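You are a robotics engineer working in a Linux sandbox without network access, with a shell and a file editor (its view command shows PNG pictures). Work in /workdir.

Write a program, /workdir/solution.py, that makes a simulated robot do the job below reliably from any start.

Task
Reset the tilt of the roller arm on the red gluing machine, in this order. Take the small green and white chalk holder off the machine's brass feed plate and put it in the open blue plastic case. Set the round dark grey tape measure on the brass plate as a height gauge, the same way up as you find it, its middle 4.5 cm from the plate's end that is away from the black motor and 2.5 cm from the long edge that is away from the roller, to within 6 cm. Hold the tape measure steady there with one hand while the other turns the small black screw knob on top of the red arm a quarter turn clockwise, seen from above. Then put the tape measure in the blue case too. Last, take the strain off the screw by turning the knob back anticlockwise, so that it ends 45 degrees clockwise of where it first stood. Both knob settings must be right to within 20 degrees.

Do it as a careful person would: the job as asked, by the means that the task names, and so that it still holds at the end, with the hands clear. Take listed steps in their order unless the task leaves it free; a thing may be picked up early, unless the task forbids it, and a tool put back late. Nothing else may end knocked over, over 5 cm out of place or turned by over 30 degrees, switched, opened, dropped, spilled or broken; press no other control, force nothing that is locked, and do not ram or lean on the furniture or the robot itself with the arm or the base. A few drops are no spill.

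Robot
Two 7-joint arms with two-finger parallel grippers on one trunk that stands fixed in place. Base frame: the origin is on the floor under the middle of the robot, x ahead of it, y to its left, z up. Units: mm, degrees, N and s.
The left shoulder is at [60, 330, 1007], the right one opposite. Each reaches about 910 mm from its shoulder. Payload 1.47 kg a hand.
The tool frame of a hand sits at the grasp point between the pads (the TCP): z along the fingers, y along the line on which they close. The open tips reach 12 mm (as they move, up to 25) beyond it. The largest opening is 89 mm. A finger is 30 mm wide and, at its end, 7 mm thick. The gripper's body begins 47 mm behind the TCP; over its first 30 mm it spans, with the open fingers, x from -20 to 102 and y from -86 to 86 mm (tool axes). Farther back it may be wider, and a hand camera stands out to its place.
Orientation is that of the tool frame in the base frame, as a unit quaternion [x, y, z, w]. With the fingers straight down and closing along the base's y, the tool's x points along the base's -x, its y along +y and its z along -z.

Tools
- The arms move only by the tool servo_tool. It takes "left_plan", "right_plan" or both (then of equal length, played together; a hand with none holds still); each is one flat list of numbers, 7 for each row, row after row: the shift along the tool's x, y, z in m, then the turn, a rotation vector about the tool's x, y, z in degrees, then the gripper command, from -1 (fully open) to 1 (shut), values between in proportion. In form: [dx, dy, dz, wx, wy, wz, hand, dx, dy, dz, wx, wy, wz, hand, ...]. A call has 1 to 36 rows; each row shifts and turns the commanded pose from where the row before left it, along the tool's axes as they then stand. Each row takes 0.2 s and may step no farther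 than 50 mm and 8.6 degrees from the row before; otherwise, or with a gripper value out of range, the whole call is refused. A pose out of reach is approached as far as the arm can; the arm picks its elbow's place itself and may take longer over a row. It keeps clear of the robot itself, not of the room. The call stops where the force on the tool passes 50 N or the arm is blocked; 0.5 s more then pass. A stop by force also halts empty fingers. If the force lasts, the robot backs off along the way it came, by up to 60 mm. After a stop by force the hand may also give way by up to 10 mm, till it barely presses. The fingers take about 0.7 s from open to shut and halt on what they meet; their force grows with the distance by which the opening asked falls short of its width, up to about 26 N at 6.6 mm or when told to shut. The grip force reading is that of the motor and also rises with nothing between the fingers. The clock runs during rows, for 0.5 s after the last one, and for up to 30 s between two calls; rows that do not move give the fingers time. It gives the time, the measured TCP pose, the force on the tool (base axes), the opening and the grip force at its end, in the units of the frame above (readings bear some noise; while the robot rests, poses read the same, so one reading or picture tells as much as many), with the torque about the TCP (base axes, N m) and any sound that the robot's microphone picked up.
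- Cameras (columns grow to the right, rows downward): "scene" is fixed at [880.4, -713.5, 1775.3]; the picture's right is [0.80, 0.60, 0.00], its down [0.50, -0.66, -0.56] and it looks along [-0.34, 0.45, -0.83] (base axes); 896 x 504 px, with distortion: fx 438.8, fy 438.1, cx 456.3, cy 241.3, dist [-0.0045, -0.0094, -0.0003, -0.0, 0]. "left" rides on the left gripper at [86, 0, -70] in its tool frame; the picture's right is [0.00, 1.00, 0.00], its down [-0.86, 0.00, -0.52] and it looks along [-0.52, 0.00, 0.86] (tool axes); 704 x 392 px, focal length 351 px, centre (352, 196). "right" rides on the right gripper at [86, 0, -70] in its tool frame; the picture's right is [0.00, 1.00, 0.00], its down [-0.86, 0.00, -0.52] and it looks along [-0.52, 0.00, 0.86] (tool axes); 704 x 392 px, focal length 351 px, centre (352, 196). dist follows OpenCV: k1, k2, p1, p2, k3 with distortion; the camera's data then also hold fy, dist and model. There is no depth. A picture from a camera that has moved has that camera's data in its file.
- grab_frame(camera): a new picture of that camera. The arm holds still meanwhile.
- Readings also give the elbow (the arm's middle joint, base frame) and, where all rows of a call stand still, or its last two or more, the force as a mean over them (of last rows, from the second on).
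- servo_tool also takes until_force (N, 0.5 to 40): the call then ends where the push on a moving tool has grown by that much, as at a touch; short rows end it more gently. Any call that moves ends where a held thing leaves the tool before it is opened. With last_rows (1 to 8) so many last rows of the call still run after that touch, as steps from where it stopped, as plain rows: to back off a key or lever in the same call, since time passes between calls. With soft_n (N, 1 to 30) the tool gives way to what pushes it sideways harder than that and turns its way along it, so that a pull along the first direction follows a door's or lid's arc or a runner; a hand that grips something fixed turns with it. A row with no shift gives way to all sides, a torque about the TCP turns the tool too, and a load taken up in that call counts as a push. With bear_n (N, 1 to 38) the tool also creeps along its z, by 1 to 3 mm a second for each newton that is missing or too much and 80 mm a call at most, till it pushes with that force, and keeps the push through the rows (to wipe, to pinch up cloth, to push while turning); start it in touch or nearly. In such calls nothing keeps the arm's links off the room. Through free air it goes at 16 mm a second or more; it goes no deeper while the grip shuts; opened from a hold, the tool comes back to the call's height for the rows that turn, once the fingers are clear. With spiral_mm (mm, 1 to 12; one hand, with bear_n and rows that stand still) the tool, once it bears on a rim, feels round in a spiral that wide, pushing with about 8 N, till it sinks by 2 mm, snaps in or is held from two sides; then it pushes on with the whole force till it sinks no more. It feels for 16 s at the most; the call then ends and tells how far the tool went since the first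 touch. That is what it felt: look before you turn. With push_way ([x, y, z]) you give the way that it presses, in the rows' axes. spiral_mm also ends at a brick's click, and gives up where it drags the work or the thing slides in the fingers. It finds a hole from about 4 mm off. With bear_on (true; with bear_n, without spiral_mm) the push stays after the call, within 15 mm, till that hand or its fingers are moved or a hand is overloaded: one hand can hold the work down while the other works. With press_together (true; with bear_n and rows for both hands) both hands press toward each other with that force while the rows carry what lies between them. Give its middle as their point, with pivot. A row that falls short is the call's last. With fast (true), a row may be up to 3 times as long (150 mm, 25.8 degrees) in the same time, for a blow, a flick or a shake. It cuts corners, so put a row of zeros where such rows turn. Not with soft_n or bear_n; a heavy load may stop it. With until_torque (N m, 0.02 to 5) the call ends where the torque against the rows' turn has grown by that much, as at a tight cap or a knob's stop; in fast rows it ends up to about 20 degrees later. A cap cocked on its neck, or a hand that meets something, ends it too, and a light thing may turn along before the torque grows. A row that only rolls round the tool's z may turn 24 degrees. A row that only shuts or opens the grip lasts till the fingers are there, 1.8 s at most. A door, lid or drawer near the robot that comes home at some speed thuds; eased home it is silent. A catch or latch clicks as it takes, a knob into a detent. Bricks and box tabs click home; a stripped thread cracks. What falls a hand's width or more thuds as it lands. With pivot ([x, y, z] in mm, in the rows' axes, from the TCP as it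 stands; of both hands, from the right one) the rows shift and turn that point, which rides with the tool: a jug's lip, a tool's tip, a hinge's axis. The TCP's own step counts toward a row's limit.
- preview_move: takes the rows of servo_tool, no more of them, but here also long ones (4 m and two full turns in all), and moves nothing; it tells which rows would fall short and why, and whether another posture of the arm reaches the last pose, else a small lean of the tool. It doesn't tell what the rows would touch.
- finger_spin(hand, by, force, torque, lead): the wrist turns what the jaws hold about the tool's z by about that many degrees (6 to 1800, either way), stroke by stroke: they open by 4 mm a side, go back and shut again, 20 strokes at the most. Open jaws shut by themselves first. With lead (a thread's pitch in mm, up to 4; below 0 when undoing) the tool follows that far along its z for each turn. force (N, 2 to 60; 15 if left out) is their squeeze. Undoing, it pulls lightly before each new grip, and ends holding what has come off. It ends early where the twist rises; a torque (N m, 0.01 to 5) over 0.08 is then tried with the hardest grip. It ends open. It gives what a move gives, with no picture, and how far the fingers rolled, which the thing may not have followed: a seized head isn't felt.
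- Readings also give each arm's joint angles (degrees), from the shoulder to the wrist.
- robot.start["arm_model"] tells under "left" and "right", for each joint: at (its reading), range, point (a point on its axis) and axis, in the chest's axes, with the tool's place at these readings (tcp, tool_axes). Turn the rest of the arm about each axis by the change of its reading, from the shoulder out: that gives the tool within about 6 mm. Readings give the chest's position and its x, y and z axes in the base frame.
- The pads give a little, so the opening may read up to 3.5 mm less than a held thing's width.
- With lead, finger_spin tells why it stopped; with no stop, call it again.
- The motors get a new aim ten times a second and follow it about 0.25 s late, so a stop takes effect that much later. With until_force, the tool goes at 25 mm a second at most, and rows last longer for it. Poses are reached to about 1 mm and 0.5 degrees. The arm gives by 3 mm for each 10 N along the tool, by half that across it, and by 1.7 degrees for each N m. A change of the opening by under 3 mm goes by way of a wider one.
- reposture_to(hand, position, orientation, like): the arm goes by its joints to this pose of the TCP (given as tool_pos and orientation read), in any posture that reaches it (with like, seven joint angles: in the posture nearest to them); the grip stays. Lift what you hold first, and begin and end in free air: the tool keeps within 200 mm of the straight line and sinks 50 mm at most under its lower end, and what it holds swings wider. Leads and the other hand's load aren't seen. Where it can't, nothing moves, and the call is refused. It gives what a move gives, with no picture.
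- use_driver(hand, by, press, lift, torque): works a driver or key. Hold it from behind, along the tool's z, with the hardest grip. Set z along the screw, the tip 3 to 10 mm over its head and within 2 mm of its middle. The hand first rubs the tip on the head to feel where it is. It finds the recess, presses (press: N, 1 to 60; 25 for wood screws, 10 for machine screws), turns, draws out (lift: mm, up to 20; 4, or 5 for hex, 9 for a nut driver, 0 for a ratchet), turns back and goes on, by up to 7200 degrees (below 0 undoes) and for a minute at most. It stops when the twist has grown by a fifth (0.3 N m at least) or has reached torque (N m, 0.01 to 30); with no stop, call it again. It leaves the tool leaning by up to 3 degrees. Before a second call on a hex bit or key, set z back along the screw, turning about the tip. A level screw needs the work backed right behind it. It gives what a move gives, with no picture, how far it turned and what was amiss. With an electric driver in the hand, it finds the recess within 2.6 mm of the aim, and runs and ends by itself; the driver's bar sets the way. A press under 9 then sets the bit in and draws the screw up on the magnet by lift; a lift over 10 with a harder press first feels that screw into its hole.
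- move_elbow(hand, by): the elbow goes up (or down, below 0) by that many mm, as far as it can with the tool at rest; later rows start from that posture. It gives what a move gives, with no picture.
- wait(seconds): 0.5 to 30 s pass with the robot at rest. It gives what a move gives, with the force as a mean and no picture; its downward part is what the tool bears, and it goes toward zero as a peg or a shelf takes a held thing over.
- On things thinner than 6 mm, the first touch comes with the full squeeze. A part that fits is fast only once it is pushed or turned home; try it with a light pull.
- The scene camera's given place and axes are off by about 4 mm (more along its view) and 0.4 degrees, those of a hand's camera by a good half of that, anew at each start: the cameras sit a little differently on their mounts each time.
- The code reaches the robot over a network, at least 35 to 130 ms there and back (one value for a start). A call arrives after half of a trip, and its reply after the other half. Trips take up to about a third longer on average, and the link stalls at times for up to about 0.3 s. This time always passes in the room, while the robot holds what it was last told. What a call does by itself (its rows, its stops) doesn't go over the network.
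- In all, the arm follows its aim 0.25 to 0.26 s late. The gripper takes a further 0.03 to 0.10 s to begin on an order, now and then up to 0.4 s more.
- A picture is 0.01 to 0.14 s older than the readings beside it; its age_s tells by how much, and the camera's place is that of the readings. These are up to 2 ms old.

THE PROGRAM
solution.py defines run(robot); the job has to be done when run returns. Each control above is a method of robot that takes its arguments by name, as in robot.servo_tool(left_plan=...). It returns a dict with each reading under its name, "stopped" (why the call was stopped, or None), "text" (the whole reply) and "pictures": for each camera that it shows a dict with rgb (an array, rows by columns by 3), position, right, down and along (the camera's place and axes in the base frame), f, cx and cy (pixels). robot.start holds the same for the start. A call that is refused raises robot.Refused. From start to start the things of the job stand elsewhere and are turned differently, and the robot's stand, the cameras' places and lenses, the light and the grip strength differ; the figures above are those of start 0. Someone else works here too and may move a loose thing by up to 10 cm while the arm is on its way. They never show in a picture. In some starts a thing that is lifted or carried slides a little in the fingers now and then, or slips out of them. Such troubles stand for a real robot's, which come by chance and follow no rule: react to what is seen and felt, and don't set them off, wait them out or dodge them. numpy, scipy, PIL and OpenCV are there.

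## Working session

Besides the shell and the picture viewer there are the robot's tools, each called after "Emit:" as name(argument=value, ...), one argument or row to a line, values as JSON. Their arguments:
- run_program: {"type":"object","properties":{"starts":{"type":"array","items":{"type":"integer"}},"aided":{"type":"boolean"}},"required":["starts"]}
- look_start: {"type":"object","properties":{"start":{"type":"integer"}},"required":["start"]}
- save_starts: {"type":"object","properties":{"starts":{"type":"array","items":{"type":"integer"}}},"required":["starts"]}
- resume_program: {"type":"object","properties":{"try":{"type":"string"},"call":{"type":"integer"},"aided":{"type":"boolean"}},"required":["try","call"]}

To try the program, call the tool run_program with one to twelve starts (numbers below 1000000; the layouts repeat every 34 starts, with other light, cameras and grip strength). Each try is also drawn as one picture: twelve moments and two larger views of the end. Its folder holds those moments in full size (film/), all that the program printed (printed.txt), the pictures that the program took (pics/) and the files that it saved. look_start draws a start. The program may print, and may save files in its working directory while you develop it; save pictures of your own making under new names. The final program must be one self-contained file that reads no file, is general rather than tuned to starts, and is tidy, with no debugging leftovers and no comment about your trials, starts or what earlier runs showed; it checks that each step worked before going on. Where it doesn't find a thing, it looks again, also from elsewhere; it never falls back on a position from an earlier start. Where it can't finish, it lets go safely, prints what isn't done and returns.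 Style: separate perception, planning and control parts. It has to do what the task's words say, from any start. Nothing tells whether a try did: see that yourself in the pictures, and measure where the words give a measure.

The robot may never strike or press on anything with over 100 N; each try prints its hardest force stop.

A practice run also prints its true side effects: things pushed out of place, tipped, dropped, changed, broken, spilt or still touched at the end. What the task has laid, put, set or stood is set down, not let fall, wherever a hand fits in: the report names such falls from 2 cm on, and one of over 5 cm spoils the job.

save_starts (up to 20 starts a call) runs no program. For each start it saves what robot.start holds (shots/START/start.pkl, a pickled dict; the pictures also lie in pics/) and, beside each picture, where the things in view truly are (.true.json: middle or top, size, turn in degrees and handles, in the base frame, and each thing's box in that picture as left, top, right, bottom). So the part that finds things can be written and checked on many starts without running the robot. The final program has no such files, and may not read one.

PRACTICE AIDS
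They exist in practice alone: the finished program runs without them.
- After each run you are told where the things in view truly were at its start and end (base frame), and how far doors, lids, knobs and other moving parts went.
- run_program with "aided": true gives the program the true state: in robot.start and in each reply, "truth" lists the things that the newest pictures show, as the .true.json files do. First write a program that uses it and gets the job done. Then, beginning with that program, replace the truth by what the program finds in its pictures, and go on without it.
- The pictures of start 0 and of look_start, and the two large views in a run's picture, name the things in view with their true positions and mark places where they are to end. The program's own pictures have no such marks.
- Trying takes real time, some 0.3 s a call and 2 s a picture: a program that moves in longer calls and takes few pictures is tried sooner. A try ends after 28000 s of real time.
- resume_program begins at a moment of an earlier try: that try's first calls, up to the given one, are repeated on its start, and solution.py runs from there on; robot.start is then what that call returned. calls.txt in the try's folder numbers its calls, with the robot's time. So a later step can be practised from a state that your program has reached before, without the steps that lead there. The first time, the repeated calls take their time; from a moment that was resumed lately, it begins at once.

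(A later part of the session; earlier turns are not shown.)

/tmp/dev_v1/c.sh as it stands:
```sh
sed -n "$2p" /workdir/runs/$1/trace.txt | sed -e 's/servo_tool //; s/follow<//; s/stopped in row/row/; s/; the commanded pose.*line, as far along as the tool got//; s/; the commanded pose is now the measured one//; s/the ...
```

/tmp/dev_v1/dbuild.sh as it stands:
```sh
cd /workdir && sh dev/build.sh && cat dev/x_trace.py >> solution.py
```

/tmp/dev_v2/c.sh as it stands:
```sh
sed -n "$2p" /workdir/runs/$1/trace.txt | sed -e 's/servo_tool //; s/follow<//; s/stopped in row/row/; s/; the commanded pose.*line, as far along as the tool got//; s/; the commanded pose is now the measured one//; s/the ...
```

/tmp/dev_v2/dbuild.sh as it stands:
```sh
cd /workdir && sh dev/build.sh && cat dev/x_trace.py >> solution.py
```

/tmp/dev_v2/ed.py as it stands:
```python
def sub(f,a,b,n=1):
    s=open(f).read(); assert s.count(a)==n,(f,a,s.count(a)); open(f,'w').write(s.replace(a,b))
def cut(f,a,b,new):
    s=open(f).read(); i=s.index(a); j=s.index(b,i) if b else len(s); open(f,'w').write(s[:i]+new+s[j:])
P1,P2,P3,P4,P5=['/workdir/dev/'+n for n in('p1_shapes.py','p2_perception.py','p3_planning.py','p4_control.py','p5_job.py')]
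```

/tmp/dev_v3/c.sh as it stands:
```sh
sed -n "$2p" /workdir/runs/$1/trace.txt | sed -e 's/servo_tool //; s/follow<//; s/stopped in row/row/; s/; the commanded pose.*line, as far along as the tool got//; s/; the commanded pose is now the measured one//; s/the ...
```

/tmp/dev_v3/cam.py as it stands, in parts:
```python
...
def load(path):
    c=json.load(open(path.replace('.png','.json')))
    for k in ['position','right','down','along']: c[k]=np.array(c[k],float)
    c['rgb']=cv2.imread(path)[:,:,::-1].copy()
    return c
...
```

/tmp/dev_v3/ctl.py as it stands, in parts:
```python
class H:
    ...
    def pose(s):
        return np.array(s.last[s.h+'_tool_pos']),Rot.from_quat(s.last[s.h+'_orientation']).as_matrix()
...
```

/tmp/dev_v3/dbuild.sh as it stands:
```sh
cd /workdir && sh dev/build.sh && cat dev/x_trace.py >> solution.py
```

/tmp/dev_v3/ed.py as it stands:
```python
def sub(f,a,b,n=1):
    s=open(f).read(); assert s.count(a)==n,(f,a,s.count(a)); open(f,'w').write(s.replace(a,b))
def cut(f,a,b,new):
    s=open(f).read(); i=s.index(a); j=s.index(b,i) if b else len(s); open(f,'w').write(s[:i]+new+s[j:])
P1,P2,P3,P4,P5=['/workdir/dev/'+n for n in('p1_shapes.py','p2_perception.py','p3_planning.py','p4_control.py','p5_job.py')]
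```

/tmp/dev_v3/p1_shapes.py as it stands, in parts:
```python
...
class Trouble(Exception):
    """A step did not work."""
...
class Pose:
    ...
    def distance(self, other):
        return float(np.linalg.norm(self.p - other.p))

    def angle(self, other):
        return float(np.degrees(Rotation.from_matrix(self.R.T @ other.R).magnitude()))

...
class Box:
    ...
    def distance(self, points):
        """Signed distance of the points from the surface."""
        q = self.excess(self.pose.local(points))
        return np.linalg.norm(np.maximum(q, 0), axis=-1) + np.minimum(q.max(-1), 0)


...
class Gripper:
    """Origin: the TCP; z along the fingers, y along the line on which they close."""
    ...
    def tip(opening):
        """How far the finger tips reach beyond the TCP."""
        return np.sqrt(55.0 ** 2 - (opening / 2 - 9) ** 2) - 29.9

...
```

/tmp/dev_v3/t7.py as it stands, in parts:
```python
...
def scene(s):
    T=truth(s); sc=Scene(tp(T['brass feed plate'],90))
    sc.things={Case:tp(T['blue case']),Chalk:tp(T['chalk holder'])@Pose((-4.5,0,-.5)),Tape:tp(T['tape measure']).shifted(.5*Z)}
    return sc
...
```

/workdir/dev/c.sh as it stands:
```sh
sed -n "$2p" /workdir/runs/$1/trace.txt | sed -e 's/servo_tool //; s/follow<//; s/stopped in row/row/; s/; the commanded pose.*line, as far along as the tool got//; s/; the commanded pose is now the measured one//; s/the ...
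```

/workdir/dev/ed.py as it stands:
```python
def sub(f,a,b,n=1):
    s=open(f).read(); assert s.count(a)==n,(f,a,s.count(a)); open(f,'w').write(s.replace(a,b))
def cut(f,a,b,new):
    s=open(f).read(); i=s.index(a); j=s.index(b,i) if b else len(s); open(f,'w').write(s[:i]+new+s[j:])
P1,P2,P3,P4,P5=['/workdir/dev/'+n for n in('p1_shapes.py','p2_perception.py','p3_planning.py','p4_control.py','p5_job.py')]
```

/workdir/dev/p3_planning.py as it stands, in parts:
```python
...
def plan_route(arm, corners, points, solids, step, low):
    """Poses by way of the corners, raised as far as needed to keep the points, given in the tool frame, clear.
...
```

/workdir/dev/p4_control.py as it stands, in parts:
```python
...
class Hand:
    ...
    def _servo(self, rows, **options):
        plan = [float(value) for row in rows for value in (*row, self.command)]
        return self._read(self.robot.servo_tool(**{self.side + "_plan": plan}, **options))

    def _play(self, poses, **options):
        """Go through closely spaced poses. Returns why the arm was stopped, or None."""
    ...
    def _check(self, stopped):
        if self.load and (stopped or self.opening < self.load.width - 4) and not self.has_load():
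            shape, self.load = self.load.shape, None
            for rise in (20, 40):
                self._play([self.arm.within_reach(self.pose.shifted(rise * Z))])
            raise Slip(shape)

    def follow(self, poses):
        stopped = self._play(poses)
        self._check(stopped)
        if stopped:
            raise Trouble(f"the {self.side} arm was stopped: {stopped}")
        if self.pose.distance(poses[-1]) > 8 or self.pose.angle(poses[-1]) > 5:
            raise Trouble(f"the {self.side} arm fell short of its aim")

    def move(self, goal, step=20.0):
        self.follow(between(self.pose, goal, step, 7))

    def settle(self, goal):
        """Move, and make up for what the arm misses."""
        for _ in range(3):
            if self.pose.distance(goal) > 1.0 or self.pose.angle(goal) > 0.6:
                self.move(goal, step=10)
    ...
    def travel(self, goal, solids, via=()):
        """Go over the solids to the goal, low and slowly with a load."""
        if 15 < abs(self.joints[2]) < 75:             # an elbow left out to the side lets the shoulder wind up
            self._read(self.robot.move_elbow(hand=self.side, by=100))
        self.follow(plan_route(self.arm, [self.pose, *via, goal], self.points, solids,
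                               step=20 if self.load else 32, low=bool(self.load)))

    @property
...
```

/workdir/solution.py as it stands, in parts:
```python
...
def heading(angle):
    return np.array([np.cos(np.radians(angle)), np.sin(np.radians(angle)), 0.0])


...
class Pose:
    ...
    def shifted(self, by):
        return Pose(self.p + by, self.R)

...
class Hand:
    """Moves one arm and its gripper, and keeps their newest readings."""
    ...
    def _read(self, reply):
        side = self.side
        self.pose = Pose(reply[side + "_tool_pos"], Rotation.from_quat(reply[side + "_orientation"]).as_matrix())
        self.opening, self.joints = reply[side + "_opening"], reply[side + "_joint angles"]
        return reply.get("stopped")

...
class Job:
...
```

```bash
cd /workdir && python dev/s.py 023_start29 | cut -c1-200 | grep -v 'cf ' | head -40; python dev/s.py 023_start33 | cut -c1-200 | grep -v '^[0-9]* cf '
```

```text
27 find Case e1/-180; find Tape e2/2; find Chalk e1/1
29 find Chalk e1/0
36 shut<grip<fetch_chalk t98.8 [709, -428, 907] o12.0   
44 feel<set_down<stow t117.4 [615, 3, 750] o12.0   STOP stopped in row 8 (right hand): TOUCH
55 find Tape e1/1
65 shut<grip<fetch_tape t148.3 [328, -214, 769] o32.2   
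70 feel<set_down<set_gauge t162.0 [702, -430, 930] o32.2   STOP stopped in row 9 (right hand): TOUCH
76 find Tape e0/0
78 find Tape e0/0
88 shut<grip<fetch_tape t192.0 [704, -432, 938] o32.0   
91 feel<set_down<offer_gauge t197.4 [676, -404, 938] o32.0   STOP stopped in row 9 (right hand): TOUCH
97 find Tape e1/0
99 knob -0.0 | 106 shut<hold_gauge<gauged_turn t227.7 [640, -361, 912] o31.9   
120 knob 29.4 | 134 knob 59.7 | 149 knob 89.1 | 158 find Case e1/-180; find Chalk e2/0
160 find Tape e1/0
168 shut<grip<fetch_tape t331.2 [674, -401, 937] o32.0   
177 feel<set_down<stow t348.1 [653, -4, 780] o32.0   STOP stopped in row 9 (right hand): TOUCH

17 find Case e1/179; find Tape e2/-1; find Chalk e1/0
19 find Chalk e0/2
32 find Chalk e0/2
42 shut<grip<fetch_chalk t108.6 [814, -462, 912] o12.8   
51 feel<set_down<stow t128.8 [532, 39, 756] o12.8   STOP stopped in row 8 (right hand): TOUCH
59 find Chalk e1/0; cf Case e0/-180 s0.94
62 find Tape e1/-1
72 shut<grip<fetch_tape t157.6 [330, -80, 768] o32.0   
75 travel<carry<set_gauge t165.6 [604, -272, 869] o0.2   STOP stopped in row 20 (right hand): the held thing left the tool; the commanded pose is n
82 find Tape e1/-1
85 find Tape e1/-1; find_fallen Tape e1/-1
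88 find Tape e1/-1
90 find Tape e1/-1; find_fallen Tape e1/-1
101 shut<grip<fetch_tape t223.6 [520, -222, 769] o32.0   
105 feel<set_down<set_gauge t234.5 [738, -394, 930] o32.0   STOP stopped in row 8 (right hand): TOUCH
111 find Tape e1/0
113 find Tape e1/0
121 shut<grip<fetch_tape t259.4 [737, -394, 937] o32.0   
124 feel<set_down<offer_gauge t264.4 [711, -368, 937] o32.0   STOP stopped in row 9 (right hand): TOUCH
130 find Tape e1/0
132 knob -0.0 | 138 shut<hold_gauge<gauged_turn t294.2 [675, -330, 911] o31.9   
152 knob 29.9 | 166 knob 59.8 | 173 set_knob<gauged_turn t347.6 [882, -554, 966] o45.4 [-6.7, -1.8, 1.4]  
179 knob 88.1 | 187 find Case e1/179; find Chalk e1/-1
190 find Tape e1/0
199 shut<grip<fetch_tape t393.6 [712, -369, 938] o32.0   
207 feel<set_down<stow t408.1 [502, 60, 801] o32.0   STOP stopped in row 9 (right hand): TOUCH
212 feel<set_down<put_aside t417.2 [558, -124, 798] o32.0   STOP stopped in row 11 (right hand): TOUCH
218 find Case e1/-180; find Chalk e1/0
221 find Tape e1/0
223 find Tape e1/0; find_fallen Tape e1/0
232 shut<grip<fetch_tape t457.2 [558, -124, 769] o32.0   
241 feel<set_down<stow t468.5 [501, 66, 807] o32.0   STOP stopped in row 5 (right hand): TOUCH
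246 feel<set_down<put_aside t477.2 [555, -123, 803] o32.0   STOP stopped in row 8 (right hand): TOUCH
252 find Case e1/-180; find Chalk e1/0
254 find Tape e1/-1
256 find Tape e1/-1; find_fallen Tape e1/-1
265 shut<grip<fetch_tape t518.7 [554, -122, 770] o32.0   
274 feel<set_down<stow t532.0 [503, 67, 775] o32.0   STOP stopped in row 8 (right hand): TOUCH
281 find Tape e1/0; cf Case e1/-180 s0.94
284 knob 88.1 | 292 set_knob<ease_knob t560.9 [884, -554, 966] o45.8 [10.8, -6.5, -0.2]  
298 knob 65.0 | 311 knob 43.1 | 313 find Chalk e1/1; cf Case e0/-180 s0.89
316 find Tape e1/0; cf Case e1/-180 s0.94
```

```bash
cd /workdir && sh dev/c.sh 023_start29 1,27 170 | grep -v look; sh dev/c.sh 023_start33 199,212 200;  sh dev/c.sh 023_start33 232,241 200
```

```text
1 swing<survey reposture_to | t=3.4 p=[370.5, 548.3, 1197.2] F=[0, 1.4, 0.1] o=88.8 J=[-34, -31, -1, 114, -1, 77, 0]
2 swing<survey reposture_to | t=6.8 p=[438.9, -363.5, 1197.7] F=[0.8, 0.5, 0.2] o=88.7 J=[-5, -31, 0, 114, 0, 77, 0]
11 swing<survey reposture_to | t=21.2 p=[371, 548, 1197.2] F=[0.7, 0.4, 0] o=88.8 J=[-34, -31, -1, 114, -1, 77, 0]
12 swing<survey reposture_to | t=23 p=[438.4, -362.6, 1196.9] F=[0.8, -1, 0.1] o=88.7 J=[-4, -31, -1, 114, 0, 77, 0]
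199 shut<grip<fetch_tape<stow R n=3 d=[0. 0. 0.] g=1.00 | t=393.6 p=[711.6, -369.3, 938.3] F=[-0.2, -1, 0] o=32
200 lift<stow R n=9 d=[ 13.5 -0.5 -78.8] g=1.00 | t=396 p=[711.9, -369.5, 1018.1] F=[-0.4, -0.3, -2.1] o=32
201 travel<carry<stow R n=27 d=[-249.7 -320.4 112.7] g=1.00 | t=402.2 p=[502.4, 60.2, 870.5] F=[-0.6, -1.1, -1.2] o=32 J=[23, 24, 20, 107, -10, 42, 1]
202 look<last_look<stow [chalk [544, 44, 729] y-134 t0] [blue [521, 59, 724] y-102] [tape [503, 60, 829] y47 t6] [rolle 88.1]
203 move<settle<stow R n=5 d=[-7.7 0.6 43.5] g=1.00 | t=404 p=[504.4, 60.1, 827.4] F=[-0.3, 0.2, -2.5] o=32
204 move<settle<stow R n=1 d=[-1.6 -0.9 0.8] g=1.00 | t=404.8 p=[501.9, 59.2, 826] F=[-0.1, 0.3, -3] o=32
205 move<settle<stow R n=1 d=[ 1. 0.3 -0.1] g=1.00 | t=405.6 p=[503.8, 61, 826.4] F=[0, 0, -3.3] o=32
206 look<last_look<stow [chalk [544, 44, 729] y-134 t0] [blue [521, 59, 724] y-102] [tape [504, 62, 785] y48 t6] [rolle 88.1]
207 feel<set_down<stow R n=9 d=[-7.4 0.1 32.3] g=1.00 uf=3 | t=408.1 p=[501.5, 60.1, 801.4] F=[0.6, 0, -1.1] o=32 STOP row 9 TOUCH
208 has_load<feel<set_down<stow wait | t=409.1 p=[501.6, 60.2, 801.5] F=[-0.9, 0.3, -2.7] o=32 Lo=88.5 LF=[-0.5, -0.7, 0.2]
209 move<set_down<stow R n=3 d=[ 8.5 -0.3 -49.3] g=1.00 | t=410.3 p=[500.5, 60.1, 851.8] F=[-0.3, 0.3, -1.8] o=32
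210 travel<carry<put_aside move_elbow | t=411.8 p=[500.4, 60.4, 851.7] F=[-0.2, 0.3, -2.1] o=32 J=[23, 25, 20, 108, -11, 39, 1]
211 travel<carry<put_aside R n=10 d=[-64.2 179.3 8.2] g=1.00 | t=414.4 p=[559, -119.7, 831.2] F=[-0.1, 0.2, -2.9] o=32 J=[12, 18, 12, 121, -6, 31, 4]
212 feel<set_down<put_aside R n=11 d=[-9.8 1.6 40.8] g=1.00 uf=3 | t=417.2 p=[558, -124.3, 797.6] F=[-0.2, -0.7, -1.2] o=32 STOP row 11 TOUCH
232 shut<grip<fetch_tape<stow R n=3 d=[0. 0. 0.] g=1.00 | t=457.2 p=[557.9, -123.5, 768.9] F=[0.3, -0.1, -0.5] o=32
233 lift<stow R n=9 d=[ 13.3 0.3 -78.9] g=1.00 | t=459.6 p=[558.4, -124, 848.9] F=[-0.5, 0, -2.6] o=32
234 travel<carry<stow move_elbow | t=460.8 p=[558.4, -123.8, 849] F=[0.4, 0.6, -1.7] o=32 J=[4, 17, 19, 120, -10, 34, 6]
235 travel<carry<stow R n=10 d=[ 60.9 -186.1 -4.1] g=1.00 | t=463.4 p=[503.2, 65.6, 860.8] F=[-0.5, -0.1, -2.1] o=32 J=[18, 26, 26, 106, -16, 41, 4]
236 look<last_look<stow [chalk [544, 46, 729] y-134 t0] [blue [521, 62, 724] y-102] [tape [503, 66, 812] y47 t1] [rolle 88.1]
237 move<settle<stow R n=5 d=[-7. -0.9 42.3] g=1.00 | t=465.2 p=[501.6, 64.7, 819] F=[-0.1, 0.6, -2.7] o=32
238 move<settle<stow R n=1 d=[ 1.9 -0.3 1.5] g=1.00 | t=466 p=[503.5, 68, 818.4] F=[0.5, 0.3, -2.3] o=32
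239 move<settle<stow R n=1 d=[-1.7 0.4 0.2] g=1.00 | t=466.7 p=[502.5, 65.3, 817.1] F=[-0.3, -0.2, -2.5] o=32
240 look<last_look<stow [chalk [544, 46, 729] y-134 t0] [blue [521, 62, 724] y-102] [tape [502, 66, 768] y49 t1] [rolle 88.1]
241 feel<set_down<stow R n=9 d=[-4.5 -0.6 31.9] g=1.00 uf=3 | t=468.5 p=[501.4, 66.2, 806.9] F=[-0.1, -0.2, -1.9] o=32 STOP row 5 TOUCH
```

```bash
cd /workdir && head -27 runs/023_start29/trace.txt | grep -v grab_frame | cut -c1-230 | sed 's/follow<travel<look_from<//; s/servo_tool//'; cat dev/x_trace.py | head -50
```

```text
1 swing<survey reposture_to  | t=3.4 p=[370.5, 548.3, 1197.2] F=[0.0, 1.4, 0.1] o=88.8 J=[-34, -31, -1, 114, -1, 77, 0]
2 swing<survey reposture_to  | t=6.8 p=[438.9, -363.5, 1197.7] F=[0.8, 0.5, 0.2] o=88.7 J=[-5, -31, 0, 114, 0, 77, 0]
3 sweep<survey  R n=8 d=[206.9  61.3  86.3] g=-1.00  | t=9.0 p=[649.1, -455.6, 1228.0] F=[-0.3, 0.3, 1.2] o=88.7 J=[-8, -4, -4, 98, -1, 43, 0]
5 sweep<survey  R n=10 d=[-140.5 -255.1 -119.9] g=-1.00  | t=11.7 p=[459.0, -200.2, 1238.1] F=[0.1, -0.7, 0.1] o=88.7 J=[6, -24, 8, 103, 5, 78, -4]
7 sweep<survey  R n=7 d=[  96.3 -168.4   64.6] g=-1.00  | t=14.1 p=[486.2, 3.3, 1228.8] F=[0.2, -0.2, 0.0] o=88.7 J=[15, -12, 20, 101, 7, 55, -4]
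9 travel<look_from<survey move_elbow  | t=16.3 p=[486.0, 3.1, 1229.2] F=[0.7, -0.1, 0.7] o=88.7 J=[15, -12, 20, 101, 7, 55, -4]
10 survey  R n=17 d=[ 47.1 491.  123.1] g=-1.00  | t=20.4 p=[721.7, -458.4, 1124.8] F=[0.0, 0.2, -0.1] o=88.7 J=[-8, 17, -5, 81, 5, 53, -1]
11 swing<survey reposture_to  | t=21.2 p=[371.0, 548.0, 1197.2] F=[0.7, 0.4, 0.0] o=88.8 J=[-34, -31, -1, 114, -1, 77, 0]
12 swing<survey reposture_to  | t=23.0 p=[438.4, -362.6, 1196.9] F=[0.8, -1.0, 0.1] o=88.7 J=[-4, -31, -1, 114, 0, 77, 0]
13 sweep<survey  R n=8 d=[207.6  62.2  86.6] g=-1.00  | t=25.4 p=[652.3, -457.2, 1226.4] F=[-0.6, -0.1, 0.5] o=88.7 J=[-7, -3, -5, 98, -1, 43, 0]
15 sweep<survey  R n=11 d=[-142.3 -257.1 -122. ] g=-1.00  | t=28.4 p=[456.5, -200.3, 1240.3] F=[-0.2, -0.3, 0.4] o=88.7 J=[7, -24, 8, 103, 5, 78, -3]
17 sweep<survey  R n=7 d=[  97.1 -167.4   67.4] g=-1.00  | t=30.5 p=[489.5, 2.5, 1228.8] F=[-1.3, 0.9, 0.6] o=88.7 J=[15, -12, 19, 100, 7, 55, -5]
19 travel<look_from<survey move_elbow  | t=33.6 p=[489.4, 2.1, 1228.6] F=[0.7, 0.1, 0.2] o=88.7 J=[15, -12, 19, 101, 7, 55, -5]
20 survey  R n=17 d=[ 44.1 489.4 119.7] g=-1.00  | t=38.4 p=[712.2, -456.2, 1127.6] F=[0.1, 0.6, 0.3] o=88.7 J=[-7, 15, -5, 84, 5, 51, 0]
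22 survey  R n=10 d=[-28.7  31.9 -12.3] g=-1.00  | t=41.2 p=[688.9, -496.8, 1122.7] F=[0.0, -0.3, 0.4] o=88.7 J=[-26, 17, 4, 81, 30, 62, -83]
24 survey  R n=16 d=[-32.4  -1.5   3.3] g=-1.00  | t=45.1 p=[661.3, -495.0, 1099.2] F=[0.8, -0.9, 0.6] o=88.7 J=[-14, 3, -3, 108, 17, 32, 27]
26 survey  R n=6 d=[ -49.8 -150.5   -5.7] g=-1.00  | t=47.8 p=[754.1, -364.4, 1119.3] F=[-0.5, 0.2, 0.0] o=88.7 J=[10, 40, -4, 46, -32, 83, 65]


class _Traced:
    def __init__(self, robot):
        self._r, self.start, self.Refused = robot, robot.start, robot.Refused
        self._f, self._n, self._pic = open("trace.txt", "w"), 0, 0

    def __getattr__(self, name):
        import inspect
        call = getattr(self._r, name)

        def traced(**kw):
            self._n += 1
            stack = [f.function for f in inspect.stack(0)[1:12] if not f.function.startswith(("_", "<")) and f.function not in ("run", "attempt")]
            head = f"{self._n} {'<'.join(stack[:5])} {name} "
            side = kw.get("hand") or kw.get("camera") or ("left" if "left_plan" in kw else "right")
            if side + "_plan" in kw:
                rows = np.reshape(kw[side + "_plan"], (-1, 7))
                head += f"{side[0].upper()} n={len(rows)} d={np.round(1000 * rows[:, :3].sum(0), 1)} g={rows[-1, 6]:.2f} " + " ".join(f"{k}={v}" for k, v in kw.items() if k in ("until_force", "bear_n"))
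            try:
                r = call(**kw)
            except Exception as e:
                self._f.write(head + f" REFUSED {e}\n"); self._f.flush()
                raise
            if side + "_tool_pos" in r:
                head += f" | t={r['time']} p={r[side + '_tool_pos']} F={r[side + '_wrist_force']} o={r[side + '_opening']}"
                if "travel" in head or "swing" in head or name == "move_elbow":
                    head += f" J={[round(j) for j in r[side + '_joint angles']]}"
                if name == "wait":
                    head += f" Lo={r['left_opening']} LF={r['left_wrist_force']}"
            if r.get("stopped"):
                head += f" STOP {r['stopped']}"
            for line in r.get("text", "").splitlines():
                if "sound" in line or "hear" in line or "short" in line:
                    head += " ## " + line
            if r.get("truth") and name == "grab_frame":
                tr = r["truth"]
                tr = tr.get("things", tr) if isinstance(tr, dict) else tr
                for t in tr:
                    if isinstance(t, dict) and t["name"].startswith(("chalk", "tape", "blue case", "roller gap")):
                        head += f" [{t['name'][:5]} " + (f"{t['now']}]" if "now" in t else f"{t.get('centre') or t.get('top')} y{t.get('yaw')} t{t.get('tilt')}]")
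            self._f.write(head + "\n"); self._f.flush()
            return r
        return traced


_run = run


def run(robot):
```

```bash
cd /workdir/dev && python - <<'E'
from ed import *
cut(P4,"    def follow(self, poses):","    def move(self, goal",'''    def follow(self, poses):
        """Go through the poses, and make up for a small miss of the last one."""
        goal = poses[-1]
        for route in (poses, [goal]):
            stopped = self._play(route)
            self._check(stopped)
            if stopped:
                raise Trouble(f"the {self.side} arm was stopped: {stopped}")
            if self.pose.distance(goal) < 8 and self.pose.angle(goal) < 5:
                return
            if self.pose.distance(goal) > 25:
                break
        raise Trouble(f"the {self.side} arm fell short of its aim")

''')
sub(P4,'''        self.follow(plan_route(self.arm, [self.pose, *via, goal], self.points, solids,
                               step=20 if self.load else 32, low=bool(self.load)))
''','''        points = self.points
        if self.load:                                 # should the thing drop, the finger tips are to pass over it
            points = np.vstack([points, Gripper.tip(0) * Z - (2 * self.load.shape.RISE - 20) * self.pose.R[2]])
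        self.follow(plan_route(self.arm, [self.pose, *via, goal], points, solids,
                               step=20 if self.load else 32, low=bool(self.load)))
''')
E
cd /workdir; sh dev/dbuild.sh
```

```text
(no output)
```

Emit:
run_program(
  starts=[35,36,37,38,39,40,41,42,43,44,45,46],
  aided=true,
)

```text
start 35: the program ran to its end; ended at 402 s after 217 calls; force stops 0; side effects: none; picture: runs/024_start35/film.png
truly, at the start (base frame, mm): chalk holder middle [811.0, -449.0, 887.0], turned 25.0 degrees; blue case top [672.0, 125.0, 724.0], turned -46.0 degrees; tape measure middle [406.0, -123.0, 753.0], turned -150.0 degrees; brass feed plate top [779.0, -416.0, 881.0], turned -135.0 degrees; roller gap knob middle [883.0, -554.0, 963.0], turned to -0.0 degrees (shut -180.0, open 540.0)
truly, at the end (base frame, mm): chalk holder middle [672.0, 102.0, 729.0], turned 13.0 degrees; blue case top [672.0, 125.0, 724.0], turned -46.0 degrees; tape measure middle [666.0, 156.0, 757.0], turned -136.0 degrees; brass feed plate top [779.0, -416.0, 881.0], turned -135.0 degrees; roller gap knob middle [883.0, -554.0, 963.0], turned to 44.8 degrees (shut -180.0, open 540.0)
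truly, parts that move: roller gap knob turns from -180 (shut) to 540 (open) degrees: -0 at the start, -0 to 89.6 on the way, 44.8 at the end; pressure roller turns from 0 (shut) to 360 (open) degrees: 0 at the start, 0 to 0 on the way, 0 at the end; gap screw slides from -3 (shut) to 7 (open) mm: -0 at the start, -0 to 1 on the way, 0.5 at the end; glue roller turns from 0 (shut) to 360 (open) degrees: 0 at the start, 0 to 0 on the way, 0 at the end; glue valve turns from 65 (shut) to 0 (open) degrees: 65 at the start, 65 to 65 on the way, 65 at the end; pressure arm turns from 0 (shut) to 14 (open) degrees: -0 at the start, -0 to 0.5 on the way, 0.3 at the end
The job is done.

start 36: the program ran to its end; ended at 390 s after 206 calls; force stops 0; side effects: none; picture: runs/024_start36/film.png
truly, at the start (base frame, mm): chalk holder middle [795.0, -464.0, 887.0], turned -54.0 degrees; blue case top [509.0, 21.0, 724.0], turned -179.0 degrees; tape measure middle [429.0, -231.0, 753.0], turned 48.0 degrees; brass feed plate top [779.0, -416.0, 881.0], turned -135.0 degrees; roller gap knob middle [883.0, -554.0, 963.0], turned to -0.0 degrees (shut -180.0, open 540.0)
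truly, at the end (base frame, mm): chalk holder middle [508.0, 50.0, 729.0], turned 31.0 degrees; blue case top [509.0, 21.0, 724.0], turned -179.0 degrees; tape measure middle [506.0, 3.0, 757.0], turned 31.0 degrees; brass feed plate top [779.0, -416.0, 881.0], turned -135.0 degrees; roller gap knob middle [883.0, -554.0, 963.0], turned to 44.9 degrees (shut -180.0, open 540.0)
truly, parts that move: roller gap knob turns from -180 (shut) to 540 (open) degrees: -0 at the start, -0 to 89.7 on the way, 44.9 at the end; pressure roller turns from 0 (shut) to 360 (open) degrees: 0 at the start, 0 to 0 on the way, -0 at the end; gap screw slides from -3 (shut) to 7 (open) mm: -0 at the start, -0 to 1 on the way, 0.5 at the end; glue roller turns from 0 (shut) to 360 (open) degrees: 0 at the start, 0 to 0 on the way, 0 at the end; glue valve turns from 65 (shut) to 0 (open) degrees: 65 at the start, 65 to 65 on the way, 65 at the end; pressure arm turns from 0 (shut) to 14 (open) degrees: -0 at the start, -0 to 0.5 on the way, 0.3 at the end; handle of the glue can turns from 0 (shut) to 90 (open) degrees: -0 at the start, -0 to -0 on the way, -0 at the end
The job is done.

start 37: the program ran to its end; ended at 403 s after 210 calls; force stops 0; side effects: none; picture: runs/024_start37/film.png
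truly, at the start (base frame, mm): chalk holder middle [793.0, -432.0, 887.0], turned -45.0 degrees; blue case top [470.0, -87.0, 724.0], turned 45.0 degrees; tape measure middle [367.0, -30.0, 753.0], turned -152.0 degrees; brass feed plate top [779.0, -416.0, 881.0], turned -135.0 degrees; roller gap knob middle [883.0, -554.0, 963.0], turned to -0.0 degrees (shut -180.0, open 540.0)
truly, at the end (base frame, mm): chalk holder middle [480.0, -106.0, 729.0], turned 25.0 degrees; blue case top [470.0, -87.0, 724.0], turned 45.0 degrees; tape measure middle [452.0, -73.0, 757.0], turned -155.0 degrees; brass feed plate top [779.0, -416.0, 881.0], turned -135.0 degrees; roller gap knob middle [883.0, -554.0, 963.0], turned to 43.1 degrees (shut -180.0, open 540.0)
truly, parts that move: roller gap knob turns from -180 (shut) to 540 (open) degrees: -0 at the start, -0 to 86.2 on the way, 43.1 at the end; pressure roller turns from 0 (shut) to 360 (open) degrees: 0 at the start, 0 to 0 on the way, -0 at the end; gap screw slides from -3 (shut) to 7 (open) mm: -0 at the start, -0 to 1 on the way, 0.5 at the end; glue roller turns from 0 (shut) to 360 (open) degrees: 0 at the start, 0 to 0 on the way, 0 at the end; glue valve turns from 65 (shut) to 0 (open) degrees: 65 at the start, 65 to 65 on the way, 65 at the end; pressure arm turns from 0 (shut) to 14 (open) degrees: -0 at the start, -0 to 0.5 on the way, 0.2 at the end
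The job is done.

start 38: the program ran to its end; ended at 449 s after 225 calls; force stops 0; side effects: none; picture: runs/024_start38/film.png
truly, at the start (base frame, mm): chalk holder middle [804.0, -434.0, 887.0], turned -102.0 degrees; blue case top [551.0, 35.0, 724.0], turned -86.0 degrees; tape measure middle [506.0, -118.0, 753.0], turned -25.0 degrees; brass feed plate top [779.0, -416.0, 881.0], turned -135.0 degrees; roller gap knob middle [883.0, -554.0, 963.0], turned to -0.0 degrees (shut -180.0, open 540.0)
truly, at the end (base frame, mm): chalk holder middle [579.0, 29.0, 729.0], turned -116.0 degrees; blue case top [551.0, 35.0, 724.0], turned -86.0 degrees; tape measure middle [533.0, 32.0, 757.0], turned 64.0 degrees; brass feed plate top [779.0, -416.0, 881.0], turned -135.0 degrees; roller gap knob middle [883.0, -554.0, 963.0], turned to 44.1 degrees (shut -180.0, open 540.0)
truly, parts that move: roller gap knob turns from -180 (shut) to 540 (open) degrees: -0 at the start, -0 to 88.5 on the way, 44.1 at the end; pressure roller turns from 0 (shut) to 360 (open) degrees: 0 at the start, 0 to 0 on the way, 0 at the end; gap screw slides from -3 (shut) to 7 (open) mm: -0 at the start, -0 to 1 on the way, 0.5 at the end; glue roller turns from 0 (shut) to 360 (open) degrees: 0 at the start, 0 to 0 on the way, 0 at the end; glue valve turns from 65 (shut) to 0 (open) degrees: 65 at the start, 65 to 65 on the way, 65 at the end; pressure arm turns from 0 (shut) to 14 (open) degrees: -0 at the start, -0 to 0.5 on the way, 0.2 at the end
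Trouble: the tape measure slipped out of the fingers
The job is done.

start 39: the program ran to its end; ended at 406 s after 204 calls; force stops 0; side effects: none; picture: runs/024_start39/film.png
truly, at the start (base frame, mm): chalk holder middle [697.0, -406.0, 887.0], turned 161.0 degrees; blue case top [465.0, -49.0, 724.0], turned 103.0 degrees; tape measure middle [390.0, -245.0, 753.0], turned -162.0 degrees; brass feed plate top [743.0, -452.0, 881.0], turned -135.0 degrees; roller gap knob middle [847.0, -590.0, 963.0], turned to -0.0 degrees (shut -180.0, open 540.0)
truly, at the end (base frame, mm): chalk holder middle [489.0, -46.0, 729.0], turned -106.0 degrees; blue case top [464.0, -49.0, 724.0], turned 103.0 degrees; tape measure middle [439.0, -58.0, 757.0], turned -86.0 degrees; brass feed plate top [743.0, -452.0, 881.0], turned -135.0 degrees; roller gap knob middle [847.0, -589.0, 963.0], turned to 44.8 degrees (shut -180.0, open 540.0)
truly, parts that move: roller gap knob turns from -180 (shut) to 540 (open) degrees: -0 at the start, -0 to 90.3 on the way, 44.8 at the end; pressure roller turns from 0 (shut) to 360 (open) degrees: 0 at the start, 0 to 0 on the way, -0 at the end; gap screw slides from -3 (shut) to 7 (open) mm: -0 at the start, -0 to 1 on the way, 0.5 at the end; glue roller turns from 0 (shut) to 360 (open) degrees: 0 at the start, 0 to 0 on the way, 0 at the end; glue valve turns from 65 (shut) to 0 (open) degrees: 65 at the start, 65 to 65 on the way, 65 at the end; pressure arm turns from 0 (shut) to 14 (open) degrees: -0 at the start, -0 to 0.5 on the way, 0.3 at the end
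The job is done.

start 40: the program ran to its end; ended at 413 s after 209 calls; force stops 0; side effects: none; picture: runs/024_start40/film.png
truly, at the start (base frame, mm): chalk holder middle [790.0, -373.0, 884.0], turned -45.0 degrees; blue case top [449.0, -32.0, 724.0], turned -174.0 degrees; tape measure middle [420.0, -214.0, 753.0], turned 74.0 degrees; brass feed plate top [743.0, -452.0, 881.0], turned -135.0 degrees; roller gap knob middle [847.0, -590.0, 963.0], turned to -0.0 degrees (shut -180.0, open 540.0)
truly, at the end (base frame, mm): chalk holder middle [457.0, -12.0, 729.0], turned -5.0 degrees; blue case top [449.0, -32.0, 724.0], turned -174.0 degrees; tape measure middle [459.0, -64.0, 757.0], turned 6.0 degrees; brass feed plate top [743.0, -452.0, 881.0], turned -135.0 degrees; roller gap knob middle [847.0, -589.0, 963.0], turned to 44.5 degrees (shut -180.0, open 540.0)
truly, parts that move: roller gap knob turns from -180 (shut) to 540 (open) degrees: -0 at the start, -0 to 90.5 on the way, 44.5 at the end; pressure roller turns from 0 (shut) to 360 (open) degrees: 0 at the start, 0 to 0 on the way, -0 at the end; gap screw slides from -3 (shut) to 7 (open) mm: -0 at the start, -0 to 1 on the way, 0.5 at the end; glue roller turns from 0 (shut) to 360 (open) degrees: 0 at the start, 0 to 0 on the way, 0 at the end; glue valve turns from 65 (shut) to 0 (open) degrees: 65 at the start, 65 to 65 on the way, 65 at the end; pressure arm turns from 0 (shut) to 14 (open) degrees: -0 at the start, -0 to 0.5 on the way, 0.3 at the end
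The job is done.

start 41: the program ran to its end; ended at 415 s after 215 calls; force stops 0; side effects: none; picture: runs/024_start41/film.png
truly, at the start (base frame, mm): chalk holder middle [784.0, -411.0, 887.0], turned -56.0 degrees; blue case top [483.0, -27.0, 724.0], turned 29.0 degrees; tape measure middle [568.0, -121.0, 753.0], turned -57.0 degrees; brass feed plate top [779.0, -416.0, 881.0], turned -135.0 degrees; roller gap knob middle [883.0, -554.0, 963.0], turned to -0.0 degrees (shut -180.0, open 540.0); size 43 right insole middle [517.0, -680.0, 888.0]; size 43 right insole middle [521.0, -677.0, 879.0]; size 43 right insole middle [524.0, -674.0, 870.0]; size 43 left insole middle [502.0, -811.0, 963.0]; size 43 left insole middle [507.0, -814.0, 953.0]; size 43 left insole middle [509.0, -809.0, 945.0]
truly, at the end (base frame, mm): chalk holder middle [489.0, -50.0, 729.0], turned 29.0 degrees; blue case top [483.0, -27.0, 724.0], turned 29.0 degrees; tape measure middle [468.0, -14.0, 757.0], turned 29.0 degrees; brass feed plate top [779.0, -416.0, 881.0], turned -135.0 degrees; roller gap knob middle [883.0, -554.0, 963.0], turned to 45.2 degrees (shut -180.0, open 540.0)
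truly, parts that move: roller gap knob turns from -180 (shut) to 540 (open) degrees: -0 at the start, -0 to 89.4 on the way, 45.2 at the end; pressure roller turns from 0 (shut) to 360 (open) degrees: 0 at the start, 0 to 0 on the way, -0 at the end; gap screw slides from -3 (shut) to 7 (open) mm: -0 at the start, -0 to 1 on the way, 0.5 at the end; glue roller turns from 0 (shut) to 360 (open) degrees: 0 at the start, 0 to 0 on the way, 0 at the end; glue valve turns from 65 (shut) to 0 (open) degrees: 65 at the start, 65 to 65 on the way, 65 at the end; pressure arm turns from 0 (shut) to 14 (open) degrees: -0 at the start, -0 to 0.5 on the way, 0.3 at the end
The job is done.

start 42: the program ran to its end; ended at 399 s after 206 calls; force stops 0; side effects: none; picture: runs/024_start42/film.png
truly, at the start (base frame, mm): chalk holder middle [746.0, -391.0, 887.0], turned 46.0 degrees; blue case top [754.0, 95.0, 724.0], turned 35.0 degrees; tape measure middle [513.0, -38.0, 753.0], turned -145.0 degrees; brass feed plate top [779.0, -416.0, 881.0], turned -135.0 degrees; roller gap knob middle [883.0, -554.0, 963.0], turned to -0.0 degrees (shut -180.0, open 540.0)
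truly, at the end (base frame, mm): chalk holder middle [764.0, 71.0, 729.0], turned 25.0 degrees; blue case top [754.0, 95.0, 724.0], turned 35.0 degrees; tape measure middle [749.0, 110.0, 757.0], turned -145.0 degrees; brass feed plate top [779.0, -416.0, 881.0], turned -135.0 degrees; roller gap knob middle [883.0, -554.0, 963.0], turned to 44.1 degrees (shut -180.0, open 540.0)
truly, parts that move: roller gap knob turns from -180 (shut) to 540 (open) degrees: -0 at the start, -0 to 89.2 on the way, 44.1 at the end; pressure roller turns from 0 (shut) to 360 (open) degrees: 0 at the start, 0 to 0 on the way, 0 at the end; gap screw slides from -3 (shut) to 7 (open) mm: -0 at the start, -0 to 1 on the way, 0.5 at the end; glue roller turns from 0 (shut) to 360 (open) degrees: 0 at the start, 0 to 0 on the way, 0 at the end; glue valve turns from 65 (shut) to 0 (open) degrees: 65 at the start, 65 to 65 on the way, 65 at the end; pressure arm turns from 0 (shut) to 14 (open) degrees: -0 at the start, -0 to 0.5 on the way, 0.2 at the end; gluer switch turns from -45 (shut) to 45 (open) degrees: -45 at the start, -45 to -45 on the way, -45 at the end
The job is done.

start 43: the program ran to its end; ended at 432 s after 209 calls; force stops 0; side effects: none; picture: runs/024_start43/film.png
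truly, at the start (base frame, mm): chalk holder middle [762.0, -479.0, 887.0], turned 34.0 degrees; blue case top [646.0, 79.0, 724.0], turned 178.0 degrees; tape measure middle [411.0, -112.0, 753.0], turned -122.0 degrees; brass feed plate top [743.0, -452.0, 881.0], turned -135.0 degrees; roller gap knob middle [847.0, -590.0, 963.0], turned to -0.0 degrees (shut -180.0, open 540.0)
truly, at the end (base frame, mm): chalk holder middle [639.0, 105.0, 729.0], turned 38.0 degrees; blue case top [646.0, 79.0, 724.0], turned 178.0 degrees; tape measure middle [652.0, 66.0, 757.0], turned -142.0 degrees; brass feed plate top [743.0, -452.0, 881.0], turned -135.0 degrees; roller gap knob middle [847.0, -589.0, 963.0], turned to 45.4 degrees (shut -180.0, open 540.0)
truly, parts that move: roller gap knob turns from -180 (shut) to 540 (open) degrees: -0 at the start, -0.2 to 89.3 on the way, 45.4 at the end; pressure roller turns from 0 (shut) to 360 (open) degrees: 0 at the start, 0 to 0 on the way, -0 at the end; gap screw slides from -3 (shut) to 7 (open) mm: -0 at the start, -0 to 1 on the way, 0.5 at the end; glue roller turns from 0 (shut) to 360 (open) degrees: 0 at the start, 0 to 0 on the way, 0 at the end; glue valve turns from 65 (shut) to 0 (open) degrees: 65 at the start, 65 to 65 on the way, 65 at the end; pressure arm turns from 0 (shut) to 14 (open) degrees: -0 at the start, -0 to 0.5 on the way, 0.3 at the end
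The job is done.

start 44: the program ran to its end; ended at 408 s after 213 calls; force stops 0; side effects: none; picture: runs/024_start44/film.png
truly, at the start (base frame, mm): chalk holder middle [816.0, -455.0, 887.0], turned -45.0 degrees; blue case top [535.0, -15.0, 724.0], turned -48.0 degrees; tape measure middle [407.0, -131.0, 753.0], turned -169.0 degrees; brass feed plate top [779.0, -416.0, 881.0], turned -135.0 degrees; roller gap knob middle [883.0, -554.0, 963.0], turned to -0.0 degrees (shut -180.0, open 540.0)
truly, at the end (base frame, mm): chalk holder middle [511.0, -9.0, 729.0], turned 74.0 degrees; blue case top [535.0, -15.0, 724.0], turned -48.0 degrees; tape measure middle [562.0, -25.0, 757.0], turned -138.0 degrees; brass feed plate top [779.0, -416.0, 881.0], turned -135.0 degrees; roller gap knob middle [883.0, -554.0, 963.0], turned to 44.0 degrees (shut -180.0, open 540.0)
truly, parts that move: roller gap knob turns from -180 (shut) to 540 (open) degrees: -0 at the start, -0 to 89.9 on the way, 44 at the end; pressure roller turns from 0 (shut) to 360 (open) degrees: 0 at the start, 0 to 0 on the way, 0 at the end; gap screw slides from -3 (shut) to 7 (open) mm: -0 at the start, -0 to 1 on the way, 0.5 at the end; glue roller turns from 0 (shut) to 360 (open) degrees: 0 at the start, 0 to 0 on the way, 0 at the end; glue valve turns from 65 (shut) to 0 (open) degrees: 65 at the start, 65 to 65 on the way, 65 at the end; pressure arm turns from 0 (shut) to 14 (open) degrees: -0 at the start, -0 to 0.5 on the way, 0.2 at the end
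The job is done.

start 45: the program ran to its end; ended at 501 s after 246 calls; force stops 0; side effects: none; picture: runs/024_start45/film.png
truly, at the start (base frame, mm): chalk holder middle [756.0, -410.0, 887.0], turned -11.0 degrees; blue case top [439.0, -16.0, 724.0], turned -4.0 degrees; tape measure middle [564.0, -137.0, 753.0], turned -112.0 degrees; brass feed plate top [779.0, -416.0, 881.0], turned -135.0 degrees; roller gap knob middle [883.0, -554.0, 963.0], turned to -0.0 degrees (shut -180.0, open 540.0)
truly, at the end (base frame, mm): chalk holder middle [450.0, -36.0, 729.0], turned 36.0 degrees; blue case top [439.0, -16.0, 724.0], turned -4.0 degrees; tape measure middle [435.0, 0.0, 757.0], turned -144.0 degrees; brass feed plate top [779.0, -416.0, 881.0], turned -135.0 degrees; roller gap knob middle [883.0, -554.0, 963.0], turned to 43.3 degrees (shut -180.0, open 540.0)
truly, parts that move: roller gap knob turns from -180 (shut) to 540 (open) degrees: -0 at the start, -0.1 to 88.8 on the way, 43.3 at the end; pressure roller turns from 0 (shut) to 360 (open) degrees: 0 at the start, 0 to 0 on the way, 0 at the end; gap screw slides from -3 (shut) to 7 (open) mm: -0 at the start, -0 to 1 on the way, 0.5 at the end; glue roller turns from 0 (shut) to 360 (open) degrees: 0 at the start, 0 to 0 on the way, 0 at the end; glue valve turns from 65 (shut) to 0 (open) degrees: 65 at the start, 65 to 65 on the way, 65 at the end; pressure arm turns from 0 (shut) to 14 (open) degrees: -0 at the start, -0 to 0.5 on the way, 0.2 at the end
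Trouble: the tape measure slipped out of the fingers
The job is done.

start 46: the program ran to its end; ended at 391 s after 217 calls; force stops 0; side effects: none; picture: runs/024_start46/film.png
truly, at the start (base frame, mm): chalk holder middle [838.0, -325.0, 884.0], turned -45.0 degrees; blue case top [659.0, 79.0, 724.0], turned 6.0 degrees; tape measure middle [392.0, -83.0, 753.0], turned -138.0 degrees; brass feed plate top [779.0, -416.0, 881.0], turned -135.0 degrees; roller gap knob middle [883.0, -554.0, 963.0], turned to -0.0 degrees (shut -180.0, open 540.0)
truly, at the end (base frame, mm): chalk holder middle [655.0, 51.0, 729.0], turned -7.0 degrees; blue case top [659.0, 79.0, 724.0], turned 6.0 degrees; tape measure middle [658.0, 107.0, 757.0], turned -163.0 degrees; brass feed plate top [779.0, -416.0, 881.0], turned -135.0 degrees; roller gap knob middle [883.0, -554.0, 963.0], turned to 43.4 degrees (shut -180.0, open 540.0)
truly, parts that move: roller gap knob turns from -180 (shut) to 540 (open) degrees: -0 at the start, -0 to 89.9 on the way, 43.4 at the end; pressure roller turns from 0 (shut) to 360 (open) degrees: 0 at the start, 0 to 0 on the way, -0 at the end; gap screw slides from -3 (shut) to 7 (open) mm: -0 at the start, -0 to 1 on the way, 0.5 at the end; glue roller turns from 0 (shut) to 360 (open) degrees: 0 at the start, 0 to 0 on the way, 0 at the end; glue valve turns from 65 (shut) to 0 (open) degrees: 65 at the start, 65 to 65 on the way, 65 at the end; pressure arm turns from 0 (shut) to 14 (open) degrees: -0 at the start, -0 to 0.5 on the way, 0.2 at the end
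The job is done.
```

```bash
cd /workdir; ls -ld --time-style=full-iso runs/024_* | awk '{print $7,$9}' | cut -c1-8,19-; du -sh runs; df -h /workdir | tail -1; python dev/s.py 024_start45 | cut -c1-160 | grep -v '^[0-9]* cf ' | head -30
```

```text
02:21:57 runs/024_start35
02:21:28 runs/024_start36
02:22:41 runs/024_start37
02:23:37 runs/024_start38
02:22:51 runs/024_start39
02:22:48 runs/024_start40
02:23:35 runs/024_start41
02:21:52 runs/024_start42
02:23:36 runs/024_start43
02:22:39 runs/024_start44
02:26:35 runs/024_start45
02:21:32 runs/024_start46
1.5G	runs
/dev/vda        252G  3.1G   79G   4% /
17 find Case e2/-179; find Tape e2/-1; find Chalk e2/0
19 find Chalk e1/0
26 shut<grip<fetch_chalk t76.8 [751, -410, 909] o12.0   
35 feel<set_down<stow t94.5 [448, -38, 754] o12.0   STOP stopped in row 7 (right hand): TOUCH
43 find Chalk e1/0; cf Case e1/-180 s0.97
46 find Tape e1/1
57 shut<grip<fetch_tape t126.0 [563, -136, 769] o32.1   
62 feel<set_down<set_gauge t138.2 [736, -393, 942] o32.1   STOP stopped in row 3 (right hand): TOUCH
68 find Tape e1/0
70 find Tape e1/0; find_fallen Tape e1/0
72 find Tape e1/0
74 find Tape e1/0; find_fallen Tape e1/0
84 shut<grip<fetch_tape t211.5 [738, -393, 939] o31.9   
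87 feel<set_down<offer_gauge t216.8 [712, -369, 939] o31.9   STOP stopped in row 9 (right hand): TOUCH
93 find Tape e1/0
95 knob -0.0 | 103 shut<hold_gauge<gauged_turn t249.3 [676, -328, 912] o32.1   
118 knob 29.3 | 132 knob 58.7 | 141 set_knob<gauged_turn t306.5 [882, -554, 966] o45.4 [-11.7, 2.1, 2.2]  
147 knob 88.7 | 155 find Case e1/-180; find Chalk e2/1
158 find Tape e1/0
167 shut<grip<fetch_tape t356.4 [712, -367, 938] o32.1   
169 travel<carry<stow t363.3 [528, -135, 820] o0.0   STOP stopped in row 18 (right hand): the held thing left the tool; the commanded pose is n
176 find Case e1/-179; find Chalk e1/1
179 find Tape e1/0
181 find Tape e1/0; find_fallen Tape e1/0
191 shut<grip<fetch_tape t414.9 [549, -184, 770] o31.9   
201 feel<set_down<stow t429.4 [435, 0, 773] o31.9   STOP stopped in row 8 (right hand): TOUCH
208 find Tape e1/1; cf Case e1/-180 s0.97
211 knob 88.7 | 225 knob 66.2 | 238 knob 43.3 | 240 find Chalk e2/0; cf Case e1/-180 s0.96
243 find Tape e2/1; cf Case e1/-180 s0.97
```

```bash
cd /workdir && sed -n 50,100p dev/x_trace.py; cat > dev/x_inject.py <<'E'


# ---- dev only: drop the load on purpose / corrupt known poses, to exercise the recovery code
_rng, _left = None, {}
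_servo0, _carry0 = Hand._servo, Job.carry


def _servo1(self, rows, **options):
    global _rng
    if _rng is None:
        _rng = np.random.default_rng(int(self.robot.start["pictures"]["scene"]["rgb"].sum()) % 100000)
        _left.update({Chalk: 2, Tape: 2, "move": 1})
    if self.side == "right" and self.load and not options and len(rows) >= 12 and _left[self.load.shape] and _rng.random() < 0.7:
        _left[self.load.shape] -= 1
        k = int(_rng.integers(0, len(rows) - 6))
        wide = 1 - 2 * (self.load.width + 8) / 89
        rows = rows[:k + 5]
        plan = [float(v) for i, row in enumerate(rows) for v in (*row, wide if k <= i < k + 3 else 1.0)]
        print("INJECT drop", self.load.shape.__name__, "row", k, "call", self.robot._n + 1)
        self._read(self.robot.servo_tool(right_plan=plan))
        self._read(self.robot.servo_tool(right_plan=[0, 0, 0, 0, 0, 0, 1.0] * 2))
        return "injected"
    return _servo0(self, rows, **options)


Hand._servo = _servo1
_stow0 = plan_stow


def _lift1(self, _lift=Job.lift):
    _lift(self)
    if _left.get("move") and _rng.random() < 0.3:
        _left["move"] = 0
        self.scene.things[Case] = self.scene.things[Case].shifted(_rng.uniform(20, 90) * heading(_rng.uniform(0, 360)))
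        print("INJECT case belief shifted, call", self.robot._n)


Job.lift = _lift1
E
sh dev/dbuild.sh; cat dev/x_inject.py >> solution.py
```

```text
def run(robot):
    traced = _Traced(robot)
    log = open("notes.txt", "w")

    def spy(name):
        inner = globals()[name]

        def outer(*a):
            got = inner(*a)
            extra = ""
            if name == "confirm":
                s = fit([a[0]], a[1].outline, a[2], reaches=(4, 2, 1.2))
                extra = f"score {s.score:.2f} d {s.pose.distance(a[2]):.1f} a {s.pose.angle(a[2]):.1f}"
            log.write(f"{traced._n} {name} {a[1].__name__} " + (f"{np.round(got.p, 1)} y{got.yaw:.0f} t{got.tilt:.0f} " if got else "NONE ") + extra + "\n")
            log.flush()
            return got
        globals()[name] = outer
    for name in ("find", "find_fallen", "confirm"):
        spy(name)
    _run(traced)
```

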